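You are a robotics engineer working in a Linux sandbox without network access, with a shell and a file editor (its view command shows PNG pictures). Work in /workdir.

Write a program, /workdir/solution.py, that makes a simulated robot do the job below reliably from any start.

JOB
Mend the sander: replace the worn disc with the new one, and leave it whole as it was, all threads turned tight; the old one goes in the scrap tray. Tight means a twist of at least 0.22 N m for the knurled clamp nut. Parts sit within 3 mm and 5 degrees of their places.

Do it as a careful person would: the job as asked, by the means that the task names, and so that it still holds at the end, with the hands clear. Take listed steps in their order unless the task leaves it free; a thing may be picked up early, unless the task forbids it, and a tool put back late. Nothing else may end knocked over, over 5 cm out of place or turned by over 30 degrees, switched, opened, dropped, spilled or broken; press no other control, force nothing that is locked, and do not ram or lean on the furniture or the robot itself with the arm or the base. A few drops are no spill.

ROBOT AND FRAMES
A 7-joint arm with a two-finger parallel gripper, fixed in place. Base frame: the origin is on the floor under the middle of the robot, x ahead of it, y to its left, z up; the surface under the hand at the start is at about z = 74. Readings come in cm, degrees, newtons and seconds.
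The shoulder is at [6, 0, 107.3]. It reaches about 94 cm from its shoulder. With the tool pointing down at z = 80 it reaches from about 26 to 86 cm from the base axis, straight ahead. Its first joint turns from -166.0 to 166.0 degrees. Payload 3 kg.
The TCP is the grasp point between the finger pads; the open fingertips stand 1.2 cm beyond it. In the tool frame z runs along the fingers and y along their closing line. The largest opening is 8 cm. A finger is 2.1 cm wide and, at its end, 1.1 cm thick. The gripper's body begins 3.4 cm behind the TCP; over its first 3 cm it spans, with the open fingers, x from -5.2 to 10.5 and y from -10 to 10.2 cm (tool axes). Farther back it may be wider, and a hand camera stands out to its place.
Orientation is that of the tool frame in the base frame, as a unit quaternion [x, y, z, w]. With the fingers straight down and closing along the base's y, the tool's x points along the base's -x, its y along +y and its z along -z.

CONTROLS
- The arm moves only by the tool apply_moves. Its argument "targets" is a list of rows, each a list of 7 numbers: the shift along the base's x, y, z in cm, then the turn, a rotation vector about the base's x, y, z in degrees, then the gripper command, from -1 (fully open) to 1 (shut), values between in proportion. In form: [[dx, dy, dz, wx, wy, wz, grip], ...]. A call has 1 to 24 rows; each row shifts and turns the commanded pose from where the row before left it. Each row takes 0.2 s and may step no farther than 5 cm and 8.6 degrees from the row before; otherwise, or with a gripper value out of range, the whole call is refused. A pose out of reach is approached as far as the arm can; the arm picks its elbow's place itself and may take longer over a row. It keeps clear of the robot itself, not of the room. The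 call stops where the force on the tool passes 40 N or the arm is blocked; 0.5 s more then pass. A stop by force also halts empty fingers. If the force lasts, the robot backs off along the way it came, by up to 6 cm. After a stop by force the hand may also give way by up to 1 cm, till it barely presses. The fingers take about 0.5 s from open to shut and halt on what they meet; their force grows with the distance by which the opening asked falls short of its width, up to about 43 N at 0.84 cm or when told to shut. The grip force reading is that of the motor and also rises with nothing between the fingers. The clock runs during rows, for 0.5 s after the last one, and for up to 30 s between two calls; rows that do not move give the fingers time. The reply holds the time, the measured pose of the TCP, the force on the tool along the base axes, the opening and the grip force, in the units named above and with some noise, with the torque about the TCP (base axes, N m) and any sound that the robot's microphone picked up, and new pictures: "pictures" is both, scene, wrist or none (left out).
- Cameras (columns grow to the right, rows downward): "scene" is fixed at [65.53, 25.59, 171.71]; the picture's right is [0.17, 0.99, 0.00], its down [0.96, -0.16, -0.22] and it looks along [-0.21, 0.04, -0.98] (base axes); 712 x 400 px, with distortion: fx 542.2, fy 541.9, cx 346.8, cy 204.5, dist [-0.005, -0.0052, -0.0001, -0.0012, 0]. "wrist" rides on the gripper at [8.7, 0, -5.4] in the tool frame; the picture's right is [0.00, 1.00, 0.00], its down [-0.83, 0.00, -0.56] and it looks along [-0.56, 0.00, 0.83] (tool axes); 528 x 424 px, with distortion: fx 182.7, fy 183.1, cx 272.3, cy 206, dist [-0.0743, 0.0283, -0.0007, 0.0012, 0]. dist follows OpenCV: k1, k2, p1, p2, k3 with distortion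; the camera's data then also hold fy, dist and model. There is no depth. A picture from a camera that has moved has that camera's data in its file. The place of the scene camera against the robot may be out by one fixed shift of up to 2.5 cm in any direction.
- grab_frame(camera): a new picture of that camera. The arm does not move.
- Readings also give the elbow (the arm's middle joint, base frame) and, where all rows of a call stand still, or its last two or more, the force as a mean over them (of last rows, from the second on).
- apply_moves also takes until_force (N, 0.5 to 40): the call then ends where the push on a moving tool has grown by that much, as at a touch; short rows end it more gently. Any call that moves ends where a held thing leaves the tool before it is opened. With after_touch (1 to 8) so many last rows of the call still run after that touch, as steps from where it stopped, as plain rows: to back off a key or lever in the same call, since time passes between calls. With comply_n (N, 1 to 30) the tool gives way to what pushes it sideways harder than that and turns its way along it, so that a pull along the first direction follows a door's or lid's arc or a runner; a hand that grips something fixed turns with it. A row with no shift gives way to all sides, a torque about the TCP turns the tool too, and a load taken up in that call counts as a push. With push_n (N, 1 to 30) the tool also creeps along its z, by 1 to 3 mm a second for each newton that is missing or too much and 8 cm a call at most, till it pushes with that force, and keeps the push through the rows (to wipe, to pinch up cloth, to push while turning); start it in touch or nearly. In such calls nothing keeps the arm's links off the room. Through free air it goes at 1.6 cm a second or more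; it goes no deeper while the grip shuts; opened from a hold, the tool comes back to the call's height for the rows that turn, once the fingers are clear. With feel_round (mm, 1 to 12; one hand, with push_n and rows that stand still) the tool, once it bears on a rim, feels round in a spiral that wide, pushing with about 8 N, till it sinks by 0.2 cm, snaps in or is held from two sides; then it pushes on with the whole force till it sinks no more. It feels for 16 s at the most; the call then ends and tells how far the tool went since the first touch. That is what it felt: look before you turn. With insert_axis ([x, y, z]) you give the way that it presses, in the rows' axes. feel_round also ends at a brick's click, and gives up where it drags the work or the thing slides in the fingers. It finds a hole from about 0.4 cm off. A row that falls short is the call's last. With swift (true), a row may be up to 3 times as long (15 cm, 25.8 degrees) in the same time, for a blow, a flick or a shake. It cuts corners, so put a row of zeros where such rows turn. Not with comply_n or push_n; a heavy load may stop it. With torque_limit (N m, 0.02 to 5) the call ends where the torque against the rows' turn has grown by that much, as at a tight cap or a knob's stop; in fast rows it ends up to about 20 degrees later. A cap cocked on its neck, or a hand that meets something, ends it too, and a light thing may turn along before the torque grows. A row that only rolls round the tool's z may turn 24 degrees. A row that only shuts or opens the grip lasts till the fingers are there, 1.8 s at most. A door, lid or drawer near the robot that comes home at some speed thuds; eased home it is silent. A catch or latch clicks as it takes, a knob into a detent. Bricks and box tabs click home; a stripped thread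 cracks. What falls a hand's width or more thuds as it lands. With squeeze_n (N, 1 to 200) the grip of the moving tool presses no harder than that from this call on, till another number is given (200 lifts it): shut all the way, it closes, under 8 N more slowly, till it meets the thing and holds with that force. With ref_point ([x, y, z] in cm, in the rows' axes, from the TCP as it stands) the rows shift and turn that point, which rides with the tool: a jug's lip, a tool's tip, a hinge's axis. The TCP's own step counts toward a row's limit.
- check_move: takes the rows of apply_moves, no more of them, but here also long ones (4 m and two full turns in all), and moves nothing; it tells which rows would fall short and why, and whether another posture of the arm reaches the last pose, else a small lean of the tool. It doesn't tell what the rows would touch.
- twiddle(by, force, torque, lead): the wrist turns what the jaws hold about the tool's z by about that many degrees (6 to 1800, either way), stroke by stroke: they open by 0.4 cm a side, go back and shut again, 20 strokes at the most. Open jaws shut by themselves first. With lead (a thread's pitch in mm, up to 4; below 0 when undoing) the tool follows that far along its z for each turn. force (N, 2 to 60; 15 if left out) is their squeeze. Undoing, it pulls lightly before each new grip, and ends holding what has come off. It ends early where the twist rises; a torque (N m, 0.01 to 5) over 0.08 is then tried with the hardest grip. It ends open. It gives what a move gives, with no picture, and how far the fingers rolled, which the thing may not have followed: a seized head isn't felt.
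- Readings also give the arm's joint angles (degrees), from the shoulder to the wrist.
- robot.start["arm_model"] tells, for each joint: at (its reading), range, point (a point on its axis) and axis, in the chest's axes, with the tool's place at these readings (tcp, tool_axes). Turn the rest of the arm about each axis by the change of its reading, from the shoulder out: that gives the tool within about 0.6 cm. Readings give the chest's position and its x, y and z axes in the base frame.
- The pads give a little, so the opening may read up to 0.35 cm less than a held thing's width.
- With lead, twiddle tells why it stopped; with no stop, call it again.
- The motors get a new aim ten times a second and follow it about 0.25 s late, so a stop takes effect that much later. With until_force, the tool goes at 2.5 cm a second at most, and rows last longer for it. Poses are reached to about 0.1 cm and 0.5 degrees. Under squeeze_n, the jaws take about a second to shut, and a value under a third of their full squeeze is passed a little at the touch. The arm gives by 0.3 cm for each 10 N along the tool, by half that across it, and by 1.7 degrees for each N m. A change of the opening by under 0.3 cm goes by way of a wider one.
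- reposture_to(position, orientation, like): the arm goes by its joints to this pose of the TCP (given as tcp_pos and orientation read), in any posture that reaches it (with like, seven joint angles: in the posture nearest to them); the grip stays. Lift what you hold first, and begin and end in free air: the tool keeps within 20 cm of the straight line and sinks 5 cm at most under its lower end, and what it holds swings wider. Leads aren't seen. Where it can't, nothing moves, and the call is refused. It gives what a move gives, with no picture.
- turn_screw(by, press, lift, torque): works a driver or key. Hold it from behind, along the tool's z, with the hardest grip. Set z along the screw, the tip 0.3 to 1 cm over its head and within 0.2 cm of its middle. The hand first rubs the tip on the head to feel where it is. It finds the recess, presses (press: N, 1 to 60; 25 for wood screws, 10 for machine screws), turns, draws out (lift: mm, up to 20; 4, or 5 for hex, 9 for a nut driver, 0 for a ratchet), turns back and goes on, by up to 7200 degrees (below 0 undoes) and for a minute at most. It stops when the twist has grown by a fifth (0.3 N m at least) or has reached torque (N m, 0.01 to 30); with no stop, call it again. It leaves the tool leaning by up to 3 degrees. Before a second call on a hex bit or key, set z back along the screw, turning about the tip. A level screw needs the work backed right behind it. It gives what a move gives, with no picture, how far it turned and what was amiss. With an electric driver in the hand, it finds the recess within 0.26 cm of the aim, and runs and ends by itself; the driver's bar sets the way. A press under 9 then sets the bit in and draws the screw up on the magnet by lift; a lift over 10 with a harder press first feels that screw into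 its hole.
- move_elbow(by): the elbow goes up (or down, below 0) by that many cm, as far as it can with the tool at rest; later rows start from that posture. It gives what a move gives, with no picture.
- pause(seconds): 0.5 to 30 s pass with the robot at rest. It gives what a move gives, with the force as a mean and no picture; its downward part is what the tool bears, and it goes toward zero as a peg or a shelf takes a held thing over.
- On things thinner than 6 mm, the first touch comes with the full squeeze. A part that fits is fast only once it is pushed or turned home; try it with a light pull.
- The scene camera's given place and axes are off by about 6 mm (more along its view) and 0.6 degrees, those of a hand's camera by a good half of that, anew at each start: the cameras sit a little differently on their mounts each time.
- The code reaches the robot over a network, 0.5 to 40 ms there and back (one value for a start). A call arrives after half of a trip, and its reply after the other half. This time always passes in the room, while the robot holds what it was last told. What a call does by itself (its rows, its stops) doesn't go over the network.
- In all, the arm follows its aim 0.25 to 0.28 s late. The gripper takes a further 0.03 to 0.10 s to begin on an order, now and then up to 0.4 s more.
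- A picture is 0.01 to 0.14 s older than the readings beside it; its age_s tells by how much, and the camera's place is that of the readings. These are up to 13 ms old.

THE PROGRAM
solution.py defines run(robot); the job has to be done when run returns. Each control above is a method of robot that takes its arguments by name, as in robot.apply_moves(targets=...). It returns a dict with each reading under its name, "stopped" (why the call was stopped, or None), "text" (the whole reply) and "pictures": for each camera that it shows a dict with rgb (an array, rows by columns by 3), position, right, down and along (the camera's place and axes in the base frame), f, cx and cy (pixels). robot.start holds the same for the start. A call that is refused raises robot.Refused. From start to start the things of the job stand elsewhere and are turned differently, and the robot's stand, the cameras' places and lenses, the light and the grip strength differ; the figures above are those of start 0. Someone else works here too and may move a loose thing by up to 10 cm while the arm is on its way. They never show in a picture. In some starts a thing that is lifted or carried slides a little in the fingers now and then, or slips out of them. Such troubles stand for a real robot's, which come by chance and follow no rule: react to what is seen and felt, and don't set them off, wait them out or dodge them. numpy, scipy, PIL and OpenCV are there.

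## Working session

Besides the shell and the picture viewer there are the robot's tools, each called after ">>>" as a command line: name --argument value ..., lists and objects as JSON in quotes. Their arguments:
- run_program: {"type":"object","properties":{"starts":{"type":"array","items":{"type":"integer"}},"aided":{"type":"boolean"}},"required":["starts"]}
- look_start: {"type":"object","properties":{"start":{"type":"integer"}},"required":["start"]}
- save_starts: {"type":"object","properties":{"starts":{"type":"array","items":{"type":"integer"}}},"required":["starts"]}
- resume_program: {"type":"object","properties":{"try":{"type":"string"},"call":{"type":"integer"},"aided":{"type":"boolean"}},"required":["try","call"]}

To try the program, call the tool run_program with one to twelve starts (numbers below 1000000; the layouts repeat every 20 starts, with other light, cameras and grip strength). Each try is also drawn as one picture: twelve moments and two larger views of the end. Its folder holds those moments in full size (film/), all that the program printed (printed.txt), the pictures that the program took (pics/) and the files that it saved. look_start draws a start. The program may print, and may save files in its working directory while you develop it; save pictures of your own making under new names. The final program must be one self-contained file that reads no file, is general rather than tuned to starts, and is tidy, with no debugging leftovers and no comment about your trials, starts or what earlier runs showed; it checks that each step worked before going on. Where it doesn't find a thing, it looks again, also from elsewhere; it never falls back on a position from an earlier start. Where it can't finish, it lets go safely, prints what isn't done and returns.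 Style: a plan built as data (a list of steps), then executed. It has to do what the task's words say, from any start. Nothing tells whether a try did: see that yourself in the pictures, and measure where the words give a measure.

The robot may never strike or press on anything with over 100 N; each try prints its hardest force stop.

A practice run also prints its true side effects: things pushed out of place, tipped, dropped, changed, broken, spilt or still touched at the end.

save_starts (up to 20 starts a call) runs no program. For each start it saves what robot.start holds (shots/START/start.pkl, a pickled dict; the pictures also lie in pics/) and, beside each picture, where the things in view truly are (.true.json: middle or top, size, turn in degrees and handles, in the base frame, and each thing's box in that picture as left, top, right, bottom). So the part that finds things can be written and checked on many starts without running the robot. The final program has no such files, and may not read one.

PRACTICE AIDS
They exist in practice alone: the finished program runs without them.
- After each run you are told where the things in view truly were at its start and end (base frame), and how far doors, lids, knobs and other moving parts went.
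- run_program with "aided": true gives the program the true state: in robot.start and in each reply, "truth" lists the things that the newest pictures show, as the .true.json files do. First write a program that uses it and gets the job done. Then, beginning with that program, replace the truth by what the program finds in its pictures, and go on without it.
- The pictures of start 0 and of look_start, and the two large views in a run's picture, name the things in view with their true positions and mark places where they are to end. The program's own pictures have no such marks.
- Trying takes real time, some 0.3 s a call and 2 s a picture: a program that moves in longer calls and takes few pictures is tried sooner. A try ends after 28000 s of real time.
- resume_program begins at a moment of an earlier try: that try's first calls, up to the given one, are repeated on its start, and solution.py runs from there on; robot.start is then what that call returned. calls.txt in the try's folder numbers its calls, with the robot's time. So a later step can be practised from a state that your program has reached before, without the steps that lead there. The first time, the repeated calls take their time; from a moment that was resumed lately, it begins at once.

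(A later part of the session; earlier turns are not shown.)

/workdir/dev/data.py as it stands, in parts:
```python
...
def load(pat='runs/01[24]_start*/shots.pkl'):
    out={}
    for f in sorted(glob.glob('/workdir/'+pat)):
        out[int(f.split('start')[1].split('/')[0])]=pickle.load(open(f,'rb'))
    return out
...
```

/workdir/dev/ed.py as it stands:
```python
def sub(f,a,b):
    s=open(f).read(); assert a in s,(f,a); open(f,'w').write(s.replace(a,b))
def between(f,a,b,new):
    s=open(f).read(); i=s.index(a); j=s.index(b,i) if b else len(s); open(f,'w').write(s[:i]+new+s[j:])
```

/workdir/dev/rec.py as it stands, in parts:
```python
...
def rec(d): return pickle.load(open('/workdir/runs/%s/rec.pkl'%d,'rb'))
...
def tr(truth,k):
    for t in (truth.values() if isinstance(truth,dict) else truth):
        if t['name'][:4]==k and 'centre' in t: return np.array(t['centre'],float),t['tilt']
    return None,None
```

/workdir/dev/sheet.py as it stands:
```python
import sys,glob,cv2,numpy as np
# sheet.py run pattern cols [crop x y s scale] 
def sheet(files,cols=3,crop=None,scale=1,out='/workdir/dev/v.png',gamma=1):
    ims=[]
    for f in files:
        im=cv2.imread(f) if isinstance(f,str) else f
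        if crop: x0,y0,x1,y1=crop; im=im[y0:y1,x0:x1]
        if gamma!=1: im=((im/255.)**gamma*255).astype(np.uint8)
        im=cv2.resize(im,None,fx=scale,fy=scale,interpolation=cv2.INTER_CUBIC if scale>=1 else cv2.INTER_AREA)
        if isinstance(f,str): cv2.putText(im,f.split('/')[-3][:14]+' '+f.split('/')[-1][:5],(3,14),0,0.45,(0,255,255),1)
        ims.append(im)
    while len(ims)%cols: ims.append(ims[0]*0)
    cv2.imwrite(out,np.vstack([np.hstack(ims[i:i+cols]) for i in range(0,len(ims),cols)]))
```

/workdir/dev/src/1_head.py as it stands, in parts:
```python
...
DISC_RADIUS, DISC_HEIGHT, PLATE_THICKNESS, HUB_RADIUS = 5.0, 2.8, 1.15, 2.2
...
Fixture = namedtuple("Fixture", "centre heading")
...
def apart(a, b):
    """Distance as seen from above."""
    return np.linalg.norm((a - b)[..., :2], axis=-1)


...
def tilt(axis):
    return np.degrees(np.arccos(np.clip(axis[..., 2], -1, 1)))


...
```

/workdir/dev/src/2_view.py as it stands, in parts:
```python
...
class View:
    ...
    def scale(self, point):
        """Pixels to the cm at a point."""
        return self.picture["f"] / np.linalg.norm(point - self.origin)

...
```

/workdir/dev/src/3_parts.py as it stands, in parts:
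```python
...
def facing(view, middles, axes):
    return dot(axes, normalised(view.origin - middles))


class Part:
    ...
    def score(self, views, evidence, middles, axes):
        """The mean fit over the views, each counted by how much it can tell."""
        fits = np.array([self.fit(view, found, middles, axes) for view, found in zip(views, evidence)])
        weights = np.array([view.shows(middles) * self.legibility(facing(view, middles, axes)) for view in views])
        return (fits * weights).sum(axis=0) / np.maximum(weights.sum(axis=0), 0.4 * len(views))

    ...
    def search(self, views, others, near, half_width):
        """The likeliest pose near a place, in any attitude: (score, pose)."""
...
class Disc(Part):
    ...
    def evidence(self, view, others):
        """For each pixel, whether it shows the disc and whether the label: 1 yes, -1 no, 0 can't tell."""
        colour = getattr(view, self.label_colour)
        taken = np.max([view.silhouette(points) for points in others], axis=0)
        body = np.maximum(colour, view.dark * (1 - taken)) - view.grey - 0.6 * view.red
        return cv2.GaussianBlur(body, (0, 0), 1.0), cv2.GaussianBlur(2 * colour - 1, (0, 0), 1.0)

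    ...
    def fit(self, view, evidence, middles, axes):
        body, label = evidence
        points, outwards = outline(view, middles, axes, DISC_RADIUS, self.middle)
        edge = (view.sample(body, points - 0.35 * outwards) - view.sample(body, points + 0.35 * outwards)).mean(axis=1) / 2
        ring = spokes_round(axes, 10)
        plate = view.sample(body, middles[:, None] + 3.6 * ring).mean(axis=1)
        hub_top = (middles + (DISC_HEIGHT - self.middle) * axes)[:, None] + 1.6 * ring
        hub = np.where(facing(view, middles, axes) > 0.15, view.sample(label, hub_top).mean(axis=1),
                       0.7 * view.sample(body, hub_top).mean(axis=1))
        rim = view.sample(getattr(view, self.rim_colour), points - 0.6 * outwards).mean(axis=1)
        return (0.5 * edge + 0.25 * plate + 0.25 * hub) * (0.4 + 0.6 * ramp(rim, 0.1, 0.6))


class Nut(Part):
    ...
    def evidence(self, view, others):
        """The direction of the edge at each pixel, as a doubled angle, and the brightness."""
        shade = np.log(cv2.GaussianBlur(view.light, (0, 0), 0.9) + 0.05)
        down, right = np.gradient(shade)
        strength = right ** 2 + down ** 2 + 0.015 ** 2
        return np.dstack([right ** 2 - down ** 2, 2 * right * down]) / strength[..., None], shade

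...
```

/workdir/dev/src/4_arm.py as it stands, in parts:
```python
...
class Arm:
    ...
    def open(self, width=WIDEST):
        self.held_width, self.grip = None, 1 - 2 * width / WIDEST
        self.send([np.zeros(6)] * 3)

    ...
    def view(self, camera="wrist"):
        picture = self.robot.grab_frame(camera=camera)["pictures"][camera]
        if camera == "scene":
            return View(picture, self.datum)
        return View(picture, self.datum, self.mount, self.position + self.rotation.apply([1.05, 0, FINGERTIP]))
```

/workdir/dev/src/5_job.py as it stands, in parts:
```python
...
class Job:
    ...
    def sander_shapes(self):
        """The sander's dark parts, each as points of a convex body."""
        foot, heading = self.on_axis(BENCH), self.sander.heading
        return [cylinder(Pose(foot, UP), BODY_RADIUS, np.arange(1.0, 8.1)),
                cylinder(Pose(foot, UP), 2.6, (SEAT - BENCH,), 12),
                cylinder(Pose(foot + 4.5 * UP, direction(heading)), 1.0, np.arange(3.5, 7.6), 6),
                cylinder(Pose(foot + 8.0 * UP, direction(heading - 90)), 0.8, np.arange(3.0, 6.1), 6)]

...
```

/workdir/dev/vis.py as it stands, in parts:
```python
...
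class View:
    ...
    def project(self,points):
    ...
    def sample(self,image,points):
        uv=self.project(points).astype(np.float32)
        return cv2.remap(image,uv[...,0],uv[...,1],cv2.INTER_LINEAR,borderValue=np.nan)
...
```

```bash
cd /workdir/dev; cat rec.py; cat t7.py | head -50; cat > ws.py <<'EOF'
# worn-disc search set: loaders
import pickle,glob,json,sys,numpy as np,cv2
from PIL import Image
def load_src(d='src'):
    import types
    m=types.ModuleType('sol'); exec(''.join(open(f).read() for f in sorted(glob.glob('/workdir/dev/'+d+'/[1-5]_*.py'))),m.__dict__); return m
def pic(run,n):
    p=json.load(open(f'/workdir/runs/{run}/pics/{n:03d}_wrist.json')); p['rgb']=np.array(Image.open(f'/workdir/runs/{run}/pics/{n:03d}_wrist.png').convert('RGB')); return p
def tip(p):
    R=np.array([p['right'],p['down'],p['along']]); cam=np.array([[0,1,0],[-.83,0,-.56],[-.56,0,.83]])
    return np.array(p['position'])+(cam@(np.array([1.05,0,1.2])-[8.7,0,-5.4]))@R
EOF
python - <<'EOF'
from ws import *
S=load_src()
rows=[]
for run,ns,c in(('053_start95',[233,235,237,239,241,243,245],[49.2,-19.9,81.3]),('053_start91',[212,214,216,218,220,222,225],[58.4,18.3,75.8]),('053_start91',[149,151,153,155,157,159,161],[45.3,32.5,84.8])):
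    a=[];b=[]
    for n in ns:
        p=pic(run,n); v=S.View(p,0,np.zeros(6),tip(p)); u=v.project(np.array(c)); r=int(7*v.scale(np.array(c)))
        cls=np.dstack([v.brown*.7+v.red+v.grey*.8,v.brown*.4+v.green+v.grey*.8,v.grey*.8])*255
        for L,im in((a,p['rgb']),(b,cls.clip(0,255).astype(np.uint8))):
            L.append(cv2.resize(cv2.getRectSubPix(im,(2*r,2*r),tuple(map(float,u))),(200,200),interpolation=cv2.INTER_CUBIC))
    rows+=[np.hstack(a),np.hstack(b)]
Image.fromarray(np.vstack(rows)).save('v.png')
EOF
```

```text
import sys,glob,json,time,pickle; sys.path.insert(0,'/workdir/dev')
exec(''.join(open(f).read() for f in sorted(glob.glob('/workdir/dev/src/[1-5]_*.py'))))
from sheet import sheet
np.set_printoptions(precision=2,suppress=True,linewidth=200)
def rec(d): return pickle.load(open('/workdir/runs/%s/rec.pkl'%d,'rb'))
def mk(x,mount=np.zeros(6),datum=0):
    return View(x['pic'],datum,mount,np.array(x['tcp'])+Rotation.from_quat(x['quat']).apply([1.05,0,1.2]))
def crop(v,p,half=4,size=300,pts=None,gamma=.7,text=''):
    uv=v.project(np.array(p,float)); s=half*v.scale(np.array(p,float)); k=size/2/s
    M=np.array([[k,0,size/2-uv[0]*k],[0,k,size/2-uv[1]*k]])
    im=cv2.warpAffine(v.picture['rgb'][...,::-1].copy(),M,(size,size),flags=cv2.INTER_CUBIC)
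    im=((im/255.)**gamma*255).astype(np.uint8)
    if pts is not None:
        for q in (v.project(pts)-uv)*k+size/2: cv2.circle(im,(int(q[0]),int(q[1])),1,(0,255,255),-1)
    cv2.putText(im,text,(3,14),0,.5,(0,255,255),1)
    return im
def tr(truth,k):
    for t in (truth.values() if isinstance(truth,dict) else truth):
        if t['name'][:4]==k and 'centre' in t: return np.array(t['centre'],float),t['tilt']
    return None,None
exec(open('/workdir/dev/rec.py').read())
import os
from multiprocessing import Pool
SETS={'7@30':lambda r,e:e==30,'4@30':lambda r,e:r%90==0 and e==30,'4@43':lambda r,e:r%90==0 and e==43,'7@43':lambda r,e:e==43,'7alt':lambda r,e:(e==30)==(r%90==0)}
def cands(n,views,others,near,hw=18):
    out=[]; rf=n.refine
    def g(*a):
        r=rf(*a); out.append(r); return r
    n.refine=g; n.search(views,others,near,hw); del n.refine
    return out
def work(d):
    R=rec(os.path.basename(d)); L=[]; last=None
    for s in R['searches']:
        if s['part']!='set': continue
        c,t=tr(s['truth'],'knur')
        if s['tag']!='ring':
            if last is not None and apart(c,last)<.2: continue
            last=c
        vs=[mk(R['shots'][i],s['mount'],s['datum']) for i in s['shots']]
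        line='%s %-7s off %4.1f tilt %3d |'%(d[-2:],s['tag'],apart(c,s['near']),t)
        for k in sys.argv[1:]:
            n=Nut(); t0=time.time(); r=cands(n,[v for v,g in zip(vs,s['geo']) if SETS[k](*g)],s['others'],s['near'])
            mid=lambda p:p.foot+.9*p.axis
            pos=[x for x in r if np.linalg.norm(mid(x[1])-c)<2.5]; neg=[x for x in r if np.linalg.norm(mid(x[1])-c)>=2.5]
            p=max(pos,key=lambda x:x[0]) if pos else None; q=max(neg,key=lambda x:x[0])
            line+=(' %.2f e%.1f t%3.0f'%(p[0],np.linalg.norm(mid(p[1])-c),tilt(p[1].axis)) if p else ' '*15)+' neg %.2f z%.0f d%2.0f |'%(q[0],mid(q[1])[2],apart(mid(q[1]),s['sander'][0]))
        L.append(line)
    return L
if __name__=='__main__':
    with Pool(2) as P:
        for L in P.imap(work,sorted(glob.glob('/workdir/runs/038_*'))): print('\n'.join(L),flush=True)
```

View /workdir/dev/v.png

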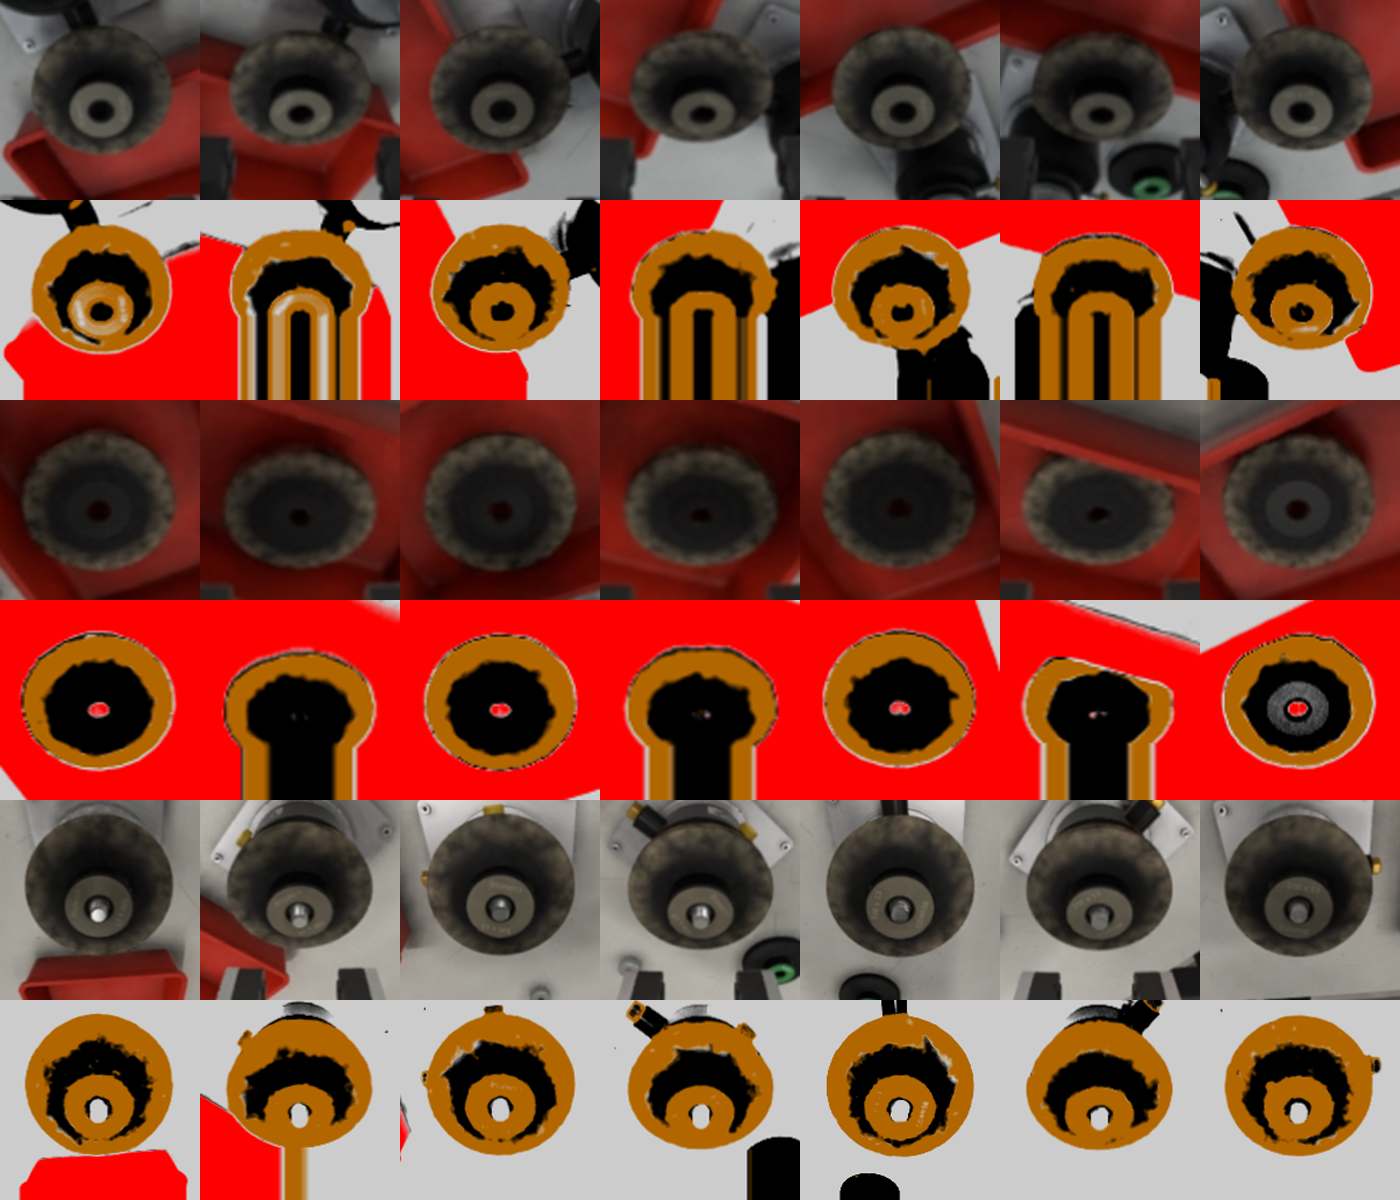

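```bash
cd /workdir/dev; cat > t9.py <<'EOF'
exec(open('/workdir/dev/rec.py').read())
import os
from multiprocessing import Pool
from ws import pic,tip
def disc(name): return Disc("worn disc","brown","brown") if name.startswith('worn') else Disc("new disc","green","dark")
def hand(run,ns,near,true,tl,sander,heading):
    j=Job.__new__(Job); j.sander=Fixture(np.array(sander,float),heading)
    return dict(tag=run+':%d'%ns[0],part='worn disc',pics=[(p,tip(p)) for p in (pic(run,n) for n in ns)],mount=np.zeros(6),datum=0,others=j.sander_shapes(),near=np.array(near,float),true=np.array(true),tilt=tl)
def build():
    L=[hand('053_start95',ns,[49.2,-19.9,81.3],[49.2,-19.9,81.3],0,[50,-9,0],270) for ns in([217,219,221,223,225,227,229],[233,235,237,239,241,243,245],[248,251,253,255,257,259,261])]
    L+=[hand('053_start91',[212,214,216,218,220,222,225],[58.4,18.3,75.8],[58.4,18.3,75.8],180,[45.3,32.5,0],315)]
    for f in sorted(glob.glob('/workdir/runs/*/rec.pkl')):
        d=f.split('/')[-2]
        try: R=rec(d)
        except Exception: continue
        if not isinstance(R,dict): continue
        for s in R.get('searches',[]):
            if 'disc' not in s['part']: continue
            c,t=tr(s['truth'],s['part'][:4])
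            if c is None or apart(c,s['near'])>16: continue
            sh=[R['shots'][i] for i in s['shots']]
            L.append(dict(tag=d+':%d'%sh[0]['n'],part=s['part'],pics=[(x['pic'],np.array(x['tcp'])+Rotation.from_quat(x['quat']).apply([1.05,0,1.2])) for x in sh],mount=s['mount'],datum=s['datum'],others=s['others'],near=s['near'],true=c,tilt=t))
    return L
def work(i):
    s=L[i]; vs=[View(p,s['datum'],s['mount'],t) for p,t in s['pics']]; d=disc(s['part'])
    sc,p=d.search(vs,s['others'],s['near'],18); c=p.foot+1.4*p.axis; mid=p.foot+d.middle*p.axis
    ev=[d.evidence(v,s['others']) for v in vs]; fl=d.score(vs,ev,mid[None],-p.axis[None])[0]
    e=np.linalg.norm(c-s['true']); bad=abs(tilt(p.axis)-s['tilt'])>15 or e>1.2
    return '%-18s %-4s n%d true z%.1f t%3d | %.2f flipped %.2f  t%3.0f e%.2f %s'%(s['tag'],s['part'][:4],len(vs),s['true'][2],s['tilt'],sc,fl,tilt(p.axis),e,'BAD' if bad else '')
if __name__=='__main__':
    L=build()
    with Pool(os.cpu_count()) as P:
        for l in P.imap(work,range(len(L))): print(l,flush=True)
EOF
nproc; time python t9.py > t9_old.txt; cat t9_old.txt
```

```text
2
053_start95:217    worn n7 true z81.3 t  0 | 0.67 flipped 0.64  t173 e1.73 BAD
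053_start95:233    worn n7 true z81.3 t  0 | 0.66 flipped 0.64  t173 e1.74 BAD
053_start95:248    worn n7 true z81.3 t  0 | 0.66 flipped 0.64  t174 e1.72 BAD
053_start91:212    worn n7 true z75.8 t180 | 0.65 flipped 0.27  t178 e0.18 
015_start20:131    worn n4 true z84.8 t  0 | 0.77 flipped 0.59  t  4 e0.18 
015_start20:160    worn n4 true z75.8 t  0 | 0.79 flipped 0.73  t  4 e0.34 
015_start21:119    worn n4 true z75.8 t  0 | 0.78 flipped 0.72  t  3 e0.34 
015_start21:150    new  n4 true z75.4 t  0 | 0.91 flipped 0.86  t  0 e0.18 
015_start21:158    new  n4 true z75.4 t  0 | 0.92 flipped 0.86  t  1 e0.17 
015_start21:179    new  n4 true z75.4 t  0 | 0.92 flipped 0.86  t  1 e0.16 
019_start26:123    worn n4 true z81.3 t  6 | 0.89 flipped 0.81  t 12 e0.20 
019_start26:131    worn n4 true z81.3 t  6 | 0.86 flipped 0.81  t  9 e0.17 
019_start26:161    worn n4 true z75.8 t  0 | 0.78 flipped 0.72  t  4 e0.34 
019_start26:182    new  n4 true z75.4 t180 | 0.90 flipped 0.48  t175 e0.14 
019_start26:190    new  n4 true z75.4 t180 | 0.89 flipped 0.47  t179 e0.37 
019_start26:199    new  n4 true z75.4 t180 | 0.89 flipped 0.47  t179 e0.37 
019_start26:208    new  n4 true z75.4 t180 | 0.89 flipped 0.47  t179 e0.39 
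019_start26:217    new  n4 true z75.4 t180 | 0.89 flipped 0.47  t179 e0.34 
019_start26:226    new  n4 true z75.4 t180 | 0.89 flipped 0.47  t179 e0.39 
019_start26:235    new  n4 true z75.4 t180 | 0.89 flipped 0.47  t179 e0.32 
019_start28:127    worn n4 true z79.0 t 90 | 0.58 flipped 0.32  t 89 e0.34 
019_start28:135    worn n4 true z79.0 t 90 | 0.82 flipped 0.57  t 89 e0.12 
019_start28:165    worn n4 true z75.8 t  0 | 0.71 flipped 0.70  t  4 e0.29 
019_start28:187    new  n4 true z78.7 t 54 | 0.73 flipped 0.68  t 56 e0.05 
019_start28:195    new  n4 true z78.7 t 54 | 0.73 flipped 0.62  t 55 e0.07 
019_start28:240    new  n4 true z75.9 t  6 | 0.97 flipped 0.89  t 10 e0.19 
019_start28:248    new  n4 true z75.9 t  6 | 0.94 flipped 0.89  t  8 e0.13 
019_start29:116    worn n4 true z77.9 t 36 | 0.85 flipped 0.78  t 39 e0.18 
019_start29:124    worn n4 true z77.9 t 36 | 0.79 flipped 0.72  t 37 e0.07 
019_start29:152    worn n4 true z75.8 t  0 | 0.78 flipped 0.72  t  3 e0.27 
019_start29:176    new  n4 true z75.4 t  0 | 0.96 flipped 0.89  t  5 e0.27 
019_start29:184    new  n4 true z75.4 t  0 | 0.93 flipped 0.87  t  1 e0.15 
019_start29:208    new  n4 true z75.4 t  0 | 0.94 flipped 0.88  t  4 e0.24 
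019_start29:216    new  n4 true z75.4 t  0 | 0.93 flipped 0.87  t  1 e0.21 
019_start30:119    worn n4 true z76.2 t 10 | 0.79 flipped 0.76  t  7 e0.27 
019_start30:127    worn n4 true z76.2 t 10 | 0.90 flipped 0.84  t 11 e0.16 
019_start30:155    worn n4 true z75.8 t  0 | 0.80 flipped 0.73  t  3 e0.37 
019_start30:176    new  n4 true z75.4 t180 | 0.84 flipped 0.41  t177 e0.22 
019_start30:184    new  n4 true z75.4 t180 | 0.90 flipped 0.48  t179 e0.39 
019_start30:193    new  n4 true z75.4 t180 | 0.90 flipped 0.48  t179 e0.36 
019_start30:202    new  n4 true z75.4 t180 | 0.90 flipped 0.47  t179 e0.36 
019_start30:211    new  n4 true z75.4 t180 | 0.90 flipped 0.47  t179 e0.35 
019_start30:220    new  n4 true z75.4 t180 | 0.90 flipped 0.48  t179 e0.36 
019_start30:229    new  n4 true z75.4 t180 | 0.90 flipped 0.47  t179 e0.34 
019_start31:123    worn n4 true z75.8 t180 | 0.78 flipped 0.38  t175 e0.19 
019_start31:131    worn n4 true z75.8 t180 | 0.72 flipped 0.34  t177 e0.17 
019_start31:159    new  n4 true z75.4 t  0 | 0.95 flipped 0.89  t  3 e0.09 
019_start31:192    new  n4 true z75.4 t180 | 0.91 flipped 0.48  t179 e0.22 
019_start31:201    new  n4 true z75.4 t180 | 0.91 flipped 0.48  t179 e0.20 
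019_start31:210    new  n4 true z75.4 t180 | 0.91 flipped 0.48  t179 e0.18 
019_start31:219    new  n4 true z75.4 t180 | 0.91 flipped 0.48  t179 e0.23 
019_start31:228    new  n4 true z75.4 t180 | 0.91 flipped 0.48  t179 e0.18 
026_start36:121    worn n4 true z75.8 t  0 | 0.77 flipped 0.73  t  5 e0.34 
026_start36:166    new  n4 true z75.4 t180 | 0.91 flipped 0.48  t177 e0.23 
026_start36:175    new  n4 true z75.4 t180 | 0.91 flipped 0.48  t176 e0.28 
026_start36:184    new  n4 true z75.4 t180 | 0.91 flipped 0.48  t176 e0.29 
026_start37:126    worn n4 true z75.8 t  0 | 0.77 flipped 0.71  t  5 e0.19 
026_start37:141    new  n4 true z75.4 t  0 | 0.93 flipped 0.86  t  2 e0.10 
026_start37:149    new  n4 true z75.4 t  0 | 0.94 flipped 0.89  t  1 e0.13 
026_start37:179    new  n4 true z75.4 t180 | 0.90 flipped 0.48  t179 e0.34 
026_start37:188    new  n4 true z75.4 t180 | 0.90 flipped 0.48  t180 e0.36 
026_start37:197    new  n4 true z75.4 t180 | 0.90 flipped 0.48  t180 e0.34 
026_start38:130    worn n4 true z75.8 t  0 | 0.80 flipped 0.74  t  5 e0.30 
026_start38:151    new  n4 true z75.4 t180 | 0.80 flipped 0.40  t178 e0.41 
026_start38:159    new  n4 true z75.4 t180 | 0.90 flipped 0.48  t179 e0.36 
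026_start38:168    new  n4 true z75.4 t180 | 0.90 flipped 0.48  t179 e0.39 
026_start38:177    new  n4 true z75.4 t180 | 0.90 flipped 0.48  t179 e0.32 
026_start41:124    worn n4 true z75.8 t  0 | 0.75 flipped 0.72  t  4 e0.34 
026_start41:161    new  n4 true z76.3 t 12 | 0.84 flipped 0.77  t 17 e0.30 
026_start41:169    new  n4 true z76.3 t 12 | 0.91 flipped 0.86  t 12 e0.17 
026_start41:195    new  n4 true z76.2 t 10 | 0.92 flipped 0.86  t 11 e0.13 
026_start41:219    new  n4 true z76.2 t 10 | 0.91 flipped 0.85  t 11 e0.17 
026_start41:269    new  n4 true z75.4 t180 | 0.89 flipped 0.46  t180 e0.32 
026_start41:278    new  n4 true z75.4 t180 | 0.89 flipped 0.46  t179 e0.35 
026_start42:129    worn n4 true z75.8 t  0 | 0.76 flipped 0.72  t  4 e0.34 
026_start42:159    new  n4 true z75.4 t180 | 0.87 flipped 0.44  t177 e0.44 
026_start42:168    new  n4 true z75.4 t180 | 0.85 flipped 0.43  t179 e0.39 
026_start42:177    new  n4 true z75.4 t180 | 0.85 flipped 0.43  t179 e0.39 
026_start44:123    worn n4 true z75.8 t  0 | 0.78 flipped 0.73  t  4 e0.12 
026_start44:151    new  n4 true z75.4 t  0 | 0.95 flipped 0.89  t  2 e0.17 
026_start44:172    new  n4 true z75.4 t180 | 0.83 flipped 0.44  t177 e0.28 
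026_start44:180    new  n4 true z75.4 t180 | 0.90 flipped 0.48  t179 e0.28 
026_start44:189    new  n4 true z75.4 t180 | 0.90 flipped 0.48  t179 e0.26 
026_start44:198    new  n4 true z75.4 t180 | 0.90 flipped 0.48  t179 e0.28 
026_start45:126    worn n4 true z75.8 t  0 | 0.76 flipped 0.72  t  4 e0.32 
026_start45:154    new  n4 true z75.4 t180 | 0.87 flipped 0.45  t179 e0.40 
026_start45:163    new  n4 true z75.4 t180 | 0.88 flipped 0.45  t179 e0.39 
026_start45:172    new  n4 true z75.4 t180 | 0.87 flipped 0.45  t179 e0.36 
026_start48:128    worn n4 true z75.8 t  0 | 0.72 flipped 0.70  t  3 e0.38 
026_start48:157    new  n4 true z75.4 t180 | 0.88 flipped 0.45  t179 e0.41 
026_start48:166    new  n4 true z75.4 t180 | 0.88 flipped 0.45  t180 e0.48 
026_start48:175    new  n4 true z75.4 t180 | 0.87 flipped 0.45  t179 e0.41 
027_start36:125    worn n4 true z75.8 t  0 | 0.77 flipped 0.73  t  5 e0.24 
027_start36:153    new  n4 true z75.4 t180 | 0.90 flipped 0.48  t177 e0.28 
027_start36:162    new  n4 true z75.4 t180 | 0.90 flipped 0.48  t178 e0.27 
027_start36:171    new  n4 true z75.4 t180 | 0.90 flipped 0.48  t178 e0.30 
027_start36:195    new  n4 true z75.4 t180 | 0.90 flipped 0.47  t176 e0.19 
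027_start36:203    new  n4 true z75.4 t180 | 0.91 flipped 0.48  t178 e0.31 
027_start38:138    worn n4 true z75.8 t  0 | 0.79 flipped 0.74  t  4 e0.31 
027_start38:166    new  n4 true z75.4 t180 | 0.91 flipped 0.48  t176 e0.37 
027_start38:175    new  n4 true z75.4 t180 | 0.91 flipped 0.48  t177 e0.37 
027_start38:184    new  n4 true z75.4 t180 | 0.91 flipped 0.48  t177 e0.35 
027_start45:122    worn n4 true z75.8 t  0 | 0.78 flipped 0.73  t  4 e0.32 
027_start45:151    new  n4 true z75.4 t180 | 0.90 flipped 0.47  t176 e0.33 
027_start45:160    new  n4 true z75.4 t180 | 0.90 flipped 0.47  t175 e0.36 
027_start45:169    new  n4 true z75.4 t180 | 0.89 flipped 0.47  t175 e0.34 
028_start38:130    worn n4 true z75.8 t  0 | 0.80 flipped 0.74  t  4 e0.28 
028_start38:152    new  n4 true z75.4 t  0 | 0.92 flipped 0.86  t  6 e0.37 
028_start38:160    new  n4 true z75.4 t  0 | 0.93 flipped 0.88  t  1 e0.14 
028_start42:117    worn n4 true z75.8 t180 | 0.79 flipped 0.39  t176 e0.22 
028_start42:125    worn n4 true z75.8 t180 | 0.69 flipped 0.30  t174 e0.26 
028_start42:146    new  n4 true z76.4 t 13 | 0.86 flipped 0.78  t 18 e0.36 
028_start42:154    new  n4 true z76.4 t 13 | 0.90 flipped 0.84  t 13 e0.15 
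028_start42:175    new  n4 true z76.2 t 10 | 0.93 flipped 0.87  t 11 e0.15 
028_start42:191    new  n4 true z75.4 t  0 | 0.92 flipped 0.86  t  3 e0.17 
028_start42:199    new  n4 true z75.4 t  0 | 0.89 flipped 0.83  t  0 e0.22 
029_start36:42     new  n4 true z76.3 t 12 | 0.80 flipped 0.76  t 12 e0.10 
029_start36:50     new  n4 true z76.3 t 12 | 0.83 flipped 0.78  t 11 e0.19 
029_start36:102    new  n4 true z84.8 t  0 | 0.66 flipped 0.50  t  1 e0.32 
029_start36:134    new  n4 true z84.8 t  0 | 0.65 flipped 0.49  t  0 e0.33 
029_start36:165    new  n4 true z84.8 t  0 | 0.65 flipped 0.49  t  0 e0.31 
030_start51:118    worn n4 true z75.4 t180 | 0.75 flipped 0.36  t169 e0.27 
030_start51:126    worn n4 true z75.4 t180 | 0.78 flipped 0.37  t177 e0.22 
032_start36:122    worn n4 true z75.8 t  0 | 0.77 flipped 0.73  t  5 e0.22 
032_start36:151    new  n4 true z75.4 t180 | 0.90 flipped 0.48  t176 e0.24 
032_start36:185    new  n4 true z75.4 t  0 | 0.93 flipped 0.88  t  1 e0.16 
032_start49:122    worn n4 true z75.8 t  0 | 0.80 flipped 0.74  t  1 e0.14 
032_start49:138    new  n4 true z75.4 t  0 | 0.95 flipped 0.89  t  3 e0.13 
032_start49:146    new  n4 true z75.4 t  0 | 0.94 flipped 0.88  t  3 e0.16 
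032_start49:166    new  n4 true z75.4 t  0 | 0.91 flipped 0.85  t  6 e0.34 
032_start49:174    new  n4 true z75.4 t  0 | 0.94 flipped 0.89  t  2 e0.13 
032_start49:203    new  n4 true z75.4 t180 | 0.90 flipped 0.48  t179 e0.28 
032_start49:237    new  n4 true z75.4 t  0 | 0.96 flipped 0.90  t  2 e0.23 
032_start51:122    worn n4 true z75.8 t  0 | 0.78 flipped 0.73  t  5 e0.21 
032_start51:137    new  n4 true z75.4 t  0 | 0.92 flipped 0.87  t  2 e0.21 
032_start51:145    new  n4 true z75.4 t  0 | 0.93 flipped 0.88  t  0 e0.21 
032_start51:173    new  n4 true z75.4 t180 | 0.89 flipped 0.47  t179 e0.36 
032_start51:202    new  n4 true z75.4 t180 | 0.89 flipped 0.47  t178 e0.35 
032_start51:235    new  n4 true z75.4 t  0 | 0.92 flipped 0.87  t  1 e0.22 
034_start38:12     new  n4 true z75.4 t  0 | 0.80 flipped 0.75  t  0 e0.21 
034_start38:38     new  n4 true z75.4 t180 | 0.73 flipped 0.30  t162 e0.84 BAD
034_start38:46     new  n4 true z75.4 t180 | 0.79 flipped 0.36  t179 e0.71 
034_start38:73     new  n4 true z75.4 t  0 | 0.79 flipped 0.74  t  0 e0.26 
034_start38:96     new  n4 true z75.4 t180 | 0.78 flipped 0.35  t177 e0.89 
034_start38:104    new  n4 true z75.4 t180 | 0.78 flipped 0.35  t175 e0.71 
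034_start45:12     new  n4 true z75.4 t  0 | 0.89 flipped 0.83  t  0 e0.20 
034_start45:45     new  n4 true z75.4 t180 | 0.87 flipped 0.44  t179 e0.44 
034_start49:12     new  n4 true z75.4 t  0 | 0.94 flipped 0.88  t  2 e0.11 
034_start49:46     new  n4 true z75.4 t180 | 0.87 flipped 0.45  t179 e0.26 
034_start52:12     new  n4 true z75.4 t  0 | 0.83 flipped 0.77  t  0 e0.21 
034_start52:32     new  n4 true z75.4 t  0 | 0.82 flipped 0.77  t  0 e0.17 
034_start52:54     new  n4 true z75.9 t  6 | 0.83 flipped 0.76  t  4 e0.38 
034_start52:62     new  n4 true z75.9 t  6 | 0.83 flipped 0.76  t  4 e0.34 
034_start52:85     new  n4 true z76.2 t 10 | 0.83 flipped 0.77  t  9 e0.24 
034_start52:93     new  n4 true z76.2 t 10 | 0.82 flipped 0.77  t  9 e0.25 
034_start52:121    new  n4 true z75.4 t180 | 0.84 flipped 0.42  t173 e0.60 
034_start52:129    new  n4 true z75.4 t180 | 0.83 flipped 0.40  t170 e0.44 
035_start49:119    worn n4 true z75.8 t  0 | 0.86 flipped 0.74  t  4 e0.24 
035_start49:127    worn n4 true z75.8 t  0 | 0.79 flipped 0.74  t  3 e0.13 
035_start49:136    worn n4 true z75.8 t  0 | 0.79 flipped 0.74  t  2 e0.16 
044_start62:117    worn n7 true z84.8 t  0 | 0.88 flipped 0.69  t  0 e0.08 
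044_start62:150    worn n7 true z75.8 t  0 | 0.75 flipped 0.69  t  4 e0.43 
044_start62:179    new  n7 true z75.4 t  0 | 0.91 flipped 0.85  t  2 e0.15 
044_start67:121    worn n7 true z75.8 t  0 | 0.74 flipped 0.69  t  5 e0.29 
044_start67:142    new  n7 true z75.4 t  0 | 0.84 flipped 0.81  t  2 e0.11 
044_start67:156    new  n7 true z75.4 t  0 | 0.92 flipped 0.87  t  1 e0.14 
044_start68:134    worn n7 true z75.8 t  0 | 0.66 flipped 0.65  t175 e1.85 BAD
044_start68:161    new  n7 true z75.4 t  0 | 0.94 flipped 0.88  t  1 e0.17 
044_start71:124    worn n7 true z75.8 t  0 | 0.73 flipped 0.70  t  5 e0.25 
044_start71:155    new  n7 true z75.4 t  0 | 0.96 flipped 0.90  t  2 e0.09 
044_start71:169    new  n7 true z75.4 t  0 | 0.93 flipped 0.88  t  1 e0.12 
049_start72:130    worn n7 true z75.8 t  0 | 0.71 flipped 0.69  t  5 e0.20 
049_start73:120    worn n7 true z75.8 t  0 | 0.76 flipped 0.70  t  5 e0.20 
049_start73:142    new  n7 true z75.4 t  0 | 0.90 flipped 0.85  t  2 e0.04 
049_start73:156    new  n7 true z75.4 t  0 | 0.89 flipped 0.84  t  1 e0.16 
049_start74:128    worn n7 true z75.8 t  0 | 0.73 flipped 0.69  t  3 e0.33 
049_start75:128    worn n7 true z75.8 t  0 | 0.72 flipped 0.69  t  6 e0.31 
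049_start76:123    worn n7 true z75.8 t  0 | 0.70 flipped 0.68  t  6 e0.33 
049_start77:130    worn n7 true z75.8 t  0 | 0.66 flipped 0.62  t  5 e0.21 
049_start78:129    worn n7 true z75.8 t  0 | 0.71 flipped 0.68  t  5 e0.29 
049_start79:133    worn n7 true z75.8 t  0 | 0.70 flipped 0.68  t  4 e0.34 
049_start80:127    worn n7 true z75.8 t  0 | 0.72 flipped 0.68  t  2 e0.39 
049_start81:127    worn n7 true z75.8 t  0 | 0.70 flipped 0.66  t  4 e0.31 
049_start82:135    worn n7 true z75.8 t  0 | 0.73 flipped 0.68  t  3 e0.40 
049_start83:126    worn n7 true z75.8 t  0 | 0.69 flipped 0.67  t  5 e0.23 
050_start84:124    worn n7 true z75.8 t  0 | 0.73 flipped 0.69  t  4 e0.38 
050_start85:123    worn n7 true z75.8 t  0 | 0.73 flipped 0.70  t  5 e0.31 
050_start86:120    worn n7 true z75.8 t  0 | 0.69 flipped 0.66  t  4 e0.38 
050_start87:121    worn n7 true z75.8 t  0 | 0.72 flipped 0.68  t  3 e0.42 
050_start88:119    worn n7 true z84.8 t  0 | 0.85 flipped 0.66  t  4 e0.25 
050_start88:156    worn n7 true z75.8 t  0 | 0.72 flipped 0.69  t  5 e0.30 
050_start89:128    worn n7 true z75.8 t  0 | 0.72 flipped 0.67  t  3 e0.40 
real	3m16.382s
user	6m8.571s
sys	0m3.937s
```

```bash
cd /workdir/dev/src; python - <<'EOF'
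exec(open('../ed.py').read())
sub('3_parts.py','''        hub_top = (middles + (DISC_HEIGHT - self.middle) * axes)[:, None] + 1.6 * ring
        hub = np.where(facing(view, middles, axes) > 0.15, view.sample(label, hub_top).mean(axis=1),
                       0.7 * view.sample(body, hub_top).mean(axis=1))
''','''        turned = facing(view, middles, axes)
        hub_top, underside = ((middles + (height - self.middle) * axes)[:, None] + 1.6 * ring for height in (DISC_HEIGHT, 0))
        stray_label = (turned < -0.3) * np.maximum(view.sample(label, underside), 0).mean(axis=1)
        hub = np.where(turned > 0.15, view.sample(label, hub_top).mean(axis=1),
                       0.7 * view.sample(body, hub_top).mean(axis=1) - 1.5 * stray_label)
''')
EOF
cd ..; python t9.py > t9_new.txt; grep -c . t9_new.txt; grep -E "BAD|^053|044_start68" t9_new.txt; python - <<'EOF'
import re,numpy as np
for f in('t9_old.txt','t9_new.txt'):
    R=[(m[1],int(m[2]),float(m[3]),float(m[4])) for m in (re.search(r' (worn|new) .* t *(\d+) \| ([\d.]+) flipped ([-\d.]+)',l) for l in open(f)) if m]
    for p in('worn','new'):
        for nm,c in(('up',lambda t:t<60),('edge',lambda t:60<=t<140),('down',lambda t:t>=140)):
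            x=np.array([(s,s-fl) for q,t,s,fl in R if q==p and c(t)])
            if len(x): print(f,p,nm,len(x),'score min %.2f  margin min %.2f med %.2f'%(x[:,0].min(),x[:,1].min(),np.median(x[:,1])))
EOF
```

```text
192
053_start95:217    worn n7 true z81.3 t  0 | 0.66 flipped 0.56  t  4 e0.20 
053_start95:233    worn n7 true z81.3 t  0 | 0.65 flipped 0.54  t  5 e0.20 
053_start95:248    worn n7 true z81.3 t  0 | 0.64 flipped 0.54  t  5 e0.19 
053_start91:212    worn n7 true z75.8 t180 | 0.65 flipped 0.28  t179 e0.18 
034_start38:38     new  n4 true z75.4 t180 | 0.73 flipped 0.30  t162 e0.84 BAD
044_start68:134    worn n7 true z75.8 t  0 | 0.66 flipped 0.57  t  2 e0.25 
044_start68:161    new  n7 true z75.4 t  0 | 0.94 flipped 0.68  t  1 e0.16 
t9_old.txt worn up 58 score min 0.66  margin min 0.01 med 0.04
t9_old.txt worn edge 2 score min 0.58  margin min 0.25 med 0.26
t9_old.txt worn down 7 score min 0.65  margin min 0.38 med 0.39
t9_old.txt new up 58 score min 0.65  margin min 0.03 med 0.06
t9_old.txt new down 67 score min 0.73  margin min 0.39 med 0.42
t9_new.txt worn up 58 score min 0.64  margin min 0.09 med 0.21
t9_new.txt worn edge 2 score min 0.58  margin min 0.25 med 0.25
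t9_new.txt worn down 7 score min 0.65  margin min 0.37 med 0.39
t9_new.txt new up 58 score min 0.65  margin min 0.09 med 0.25
t9_new.txt new down 67 score min 0.73  margin min 0.39 med 0.42
```

```bash
cd /workdir/dev; for f in x5 x6 x7 x8 x9 x10; do echo "## $f"; cat $f.py | cut -c1-220; done
```

```text
## x5
_left={'clamp nut':2,'new disc':2}
def HOOK(job,place,att):
    n=job.load.part.name; c=job.sander.centre
    if _left.get(n) and job.load.square and apart(place,c)<1:
        _S['px'].drop=lambda q: apart(q,c)<0.35 and q[2]>89.5; _left[n]-=1
## x6
_left={'new disc':5}
def HOOK(job,place,att):
    n=job.load.part.name; c=job.sander.centre
    if _left.get(n) and job.load.square and apart(place,c)<1:
        _S['px'].drop=lambda q: apart(q,c)<0.35 and q[2]>89.5; _left[n]-=1
def _peek(name):
    f=getattr(Arm,name)
    def g(s,*a,**k):
        try: return f(s,*a,**k)
        finally:
          if abs(s.attitude.roll)>20:
            if abs(s.attitude.roll)>30: _left['new disc']=0
            _S['px'].grab_frame('wrist'); _log('peek',name,s.position,'w',s.reading['grip_width'],_truth('new disc'))
    setattr(Arm,name,g)
for _n in ('open','shut'): _peek(_n)
del PLAN[6:]
## x7
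# resume with the new disc lying upside down
_CASES={36:((52.34,32.52),(66.06,17.32),(61.7,56.3)),38:((55.85,43.16),(69.43,28.21),(73.3,47.7)),45:((52.32,39.6),(65.9,24.54),(54.7,63.6))}
def _peek(name):
    f=getattr(Arm,name)
    def g(s,*a,**k):
        r=f(s,*a,**k)
        if abs(s.attitude.roll)>15:
            _S['px'].grab_frame('wrist'); _log('peek',name,s.position,'w',s.reading['grip_width'],_truth('new disc'))
        return r
    setattr(Arm,name,g)
for _n in ('feel','open','shut'): _peek(_n)
def _run(robot):
    job=Job(robot); _S['job']=job; arm=job.arm
    c,t,d=min(_CASES.values(),key=lambda x: np.linalg.norm(np.array(x[0])-arm.position[:2]))
    job.sander=Fixture(np.array([*c,0.]),314.); job.tray=Fixture(np.array([*t,74.]),135.)
    job.map_bare_bench(job.look_round(job.on_axis(NUT_TOP)))
    job.nut.last_seen=job.on_axis(BENCH)
    job.locate(job.nut)
    job.new.last_seen=np.array([*d,75.])
    perform(job,'fit',Job.fit_the_new_disc)
## x8
def _run(robot):
    arm=Arm(robot)
    print(robot.start['arm_model'])
    def go(p,a):
        try: arm.move(np.array(p,float),Attitude(*a),step=2.5)
        except Setback as e: print('!!',e,arm.reading['text'][:600])
        print(p,a,'->',arm.position,np.round(arm.attitude),arm.reading['joint angles'],arm.reading['elbow'])
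    go((44.6,24,97),(-63,0,0))
    go((42.85,19.15,97),(112,0,-36))
    go((42.85,19.15,85),(112,0,-36))
    go((42.85,19.15,78.5),(112,0,-36))
    go((42.85,19.15,87),(112,0,-36))
    go((41.5,18.5,90),(112,0,-36))
    r=robot.check_move(targets=[[0,0,10,0,0,0,-1],[15,-3,0,0,0,-64,-1]]); print({k:v for k,v in r.items() if k!='pictures'})
    go((41.5,18.5,100),(112,0,-36))
    go((57,15,100),(48,0,22))
    go((47,18,93),(96,0,-21))
    go((47,18,93),(-63,0,0))
    r=robot.reposture_to(position=[45,20,108],orientation=list(upright(60).rotation().as_quat()),like=[27,0,0,120,0,60,-33]); print(r['text']); arm.reading=r
    go((47,18,93),(-63,0,0))
## x9
def _see(tag):
    a=_S['job'].arm; _S['px'].grab_frame('wrist'); t=_T['new ']
    _log('peek',tag,a.position,np.round(a.attitude),'w',a.reading['grip_width'],'F',a.reading['force'],'disc',t['centre'],t['tilt'])
def _peek(name):
    f=getattr(Arm,name)
    def g(s,*a,**k):
        if abs(s.attitude.roll)>20: _see('before '+name)
        try: return f(s,*a,**k)
        finally:
            if abs(s.attitude.roll)>20: _see('after '+name)
    setattr(Arm,name,g)
for _n in ('open','shut'): _peek(_n)
def _run(robot):
    job=Job(robot); _S['job']=job; arm=job.arm
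    job.overview(np.array([48.,38,74])); tt={t['name'][:4]:t for t in _SHOTS[-1]['truth'] if 'centre' in t}
    job.sander=Fixture(at_height(tt['knur']['centre'],0),314.); job.tray=Fixture(at_height(tt['scra']['centre'],74),135.)
    job.map_bare_bench(job.look_round(job.on_axis(NUT_TOP)))
    job.nut.place(Pose(job.on_axis(NUT_SEAT),UP)); job.worn.place(Pose(job.on_axis(SEAT),UP))
    job.new.last_seen=np.array(tt['new ']['centre'],float)
    n=0
    for k in range(12):
        try:
            job.pick_up(job.new)
            way=_random.uniform(30,160); spot=job.sander.centre+_random.choice([3.,5.5,6.5])*direction(way)
            job.carry_to(spot,upright(arm.attitude.yaw)); arm.open(); job.load=None; job.rise(97); job.new.last_seen=spot+8*direction(way)
        except Setback as e:
            print(k,e); job.make_safe()
            if isinstance(e,Impasse): break
## x10
_left={'worn disc':1}
def HOOK(job,place,att):
    n=job.load.part.name; c=job.tray.centre
    if _left.get(n) and apart(place,c)<1:
        _S['px'].drop=lambda q: apart(q,c)<0.6 and q[2]<_random.uniform(84,93); _left[n]-=1
_tw=Arm.twist
def _twist(s):
    r=_tw(s); _S['px'].grab_frame('wrist'); _log('angle hand %.1f nut %s twist %.2f'%(s.attitude.yaw,_T['knur']['yaw'],r)); return r
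Arm.twist=_twist
def _undo(job):
    arm=job.arm; job.touch_nut(); job.grip_on_spindle(NUT_TOP,0); _log('UNDO')
    for i in range(25):
        arm.screw(1.0,1.0); arm.twist()
    arm.open(5.6); job.rise()
PLAN.append(('undo',_undo))
```

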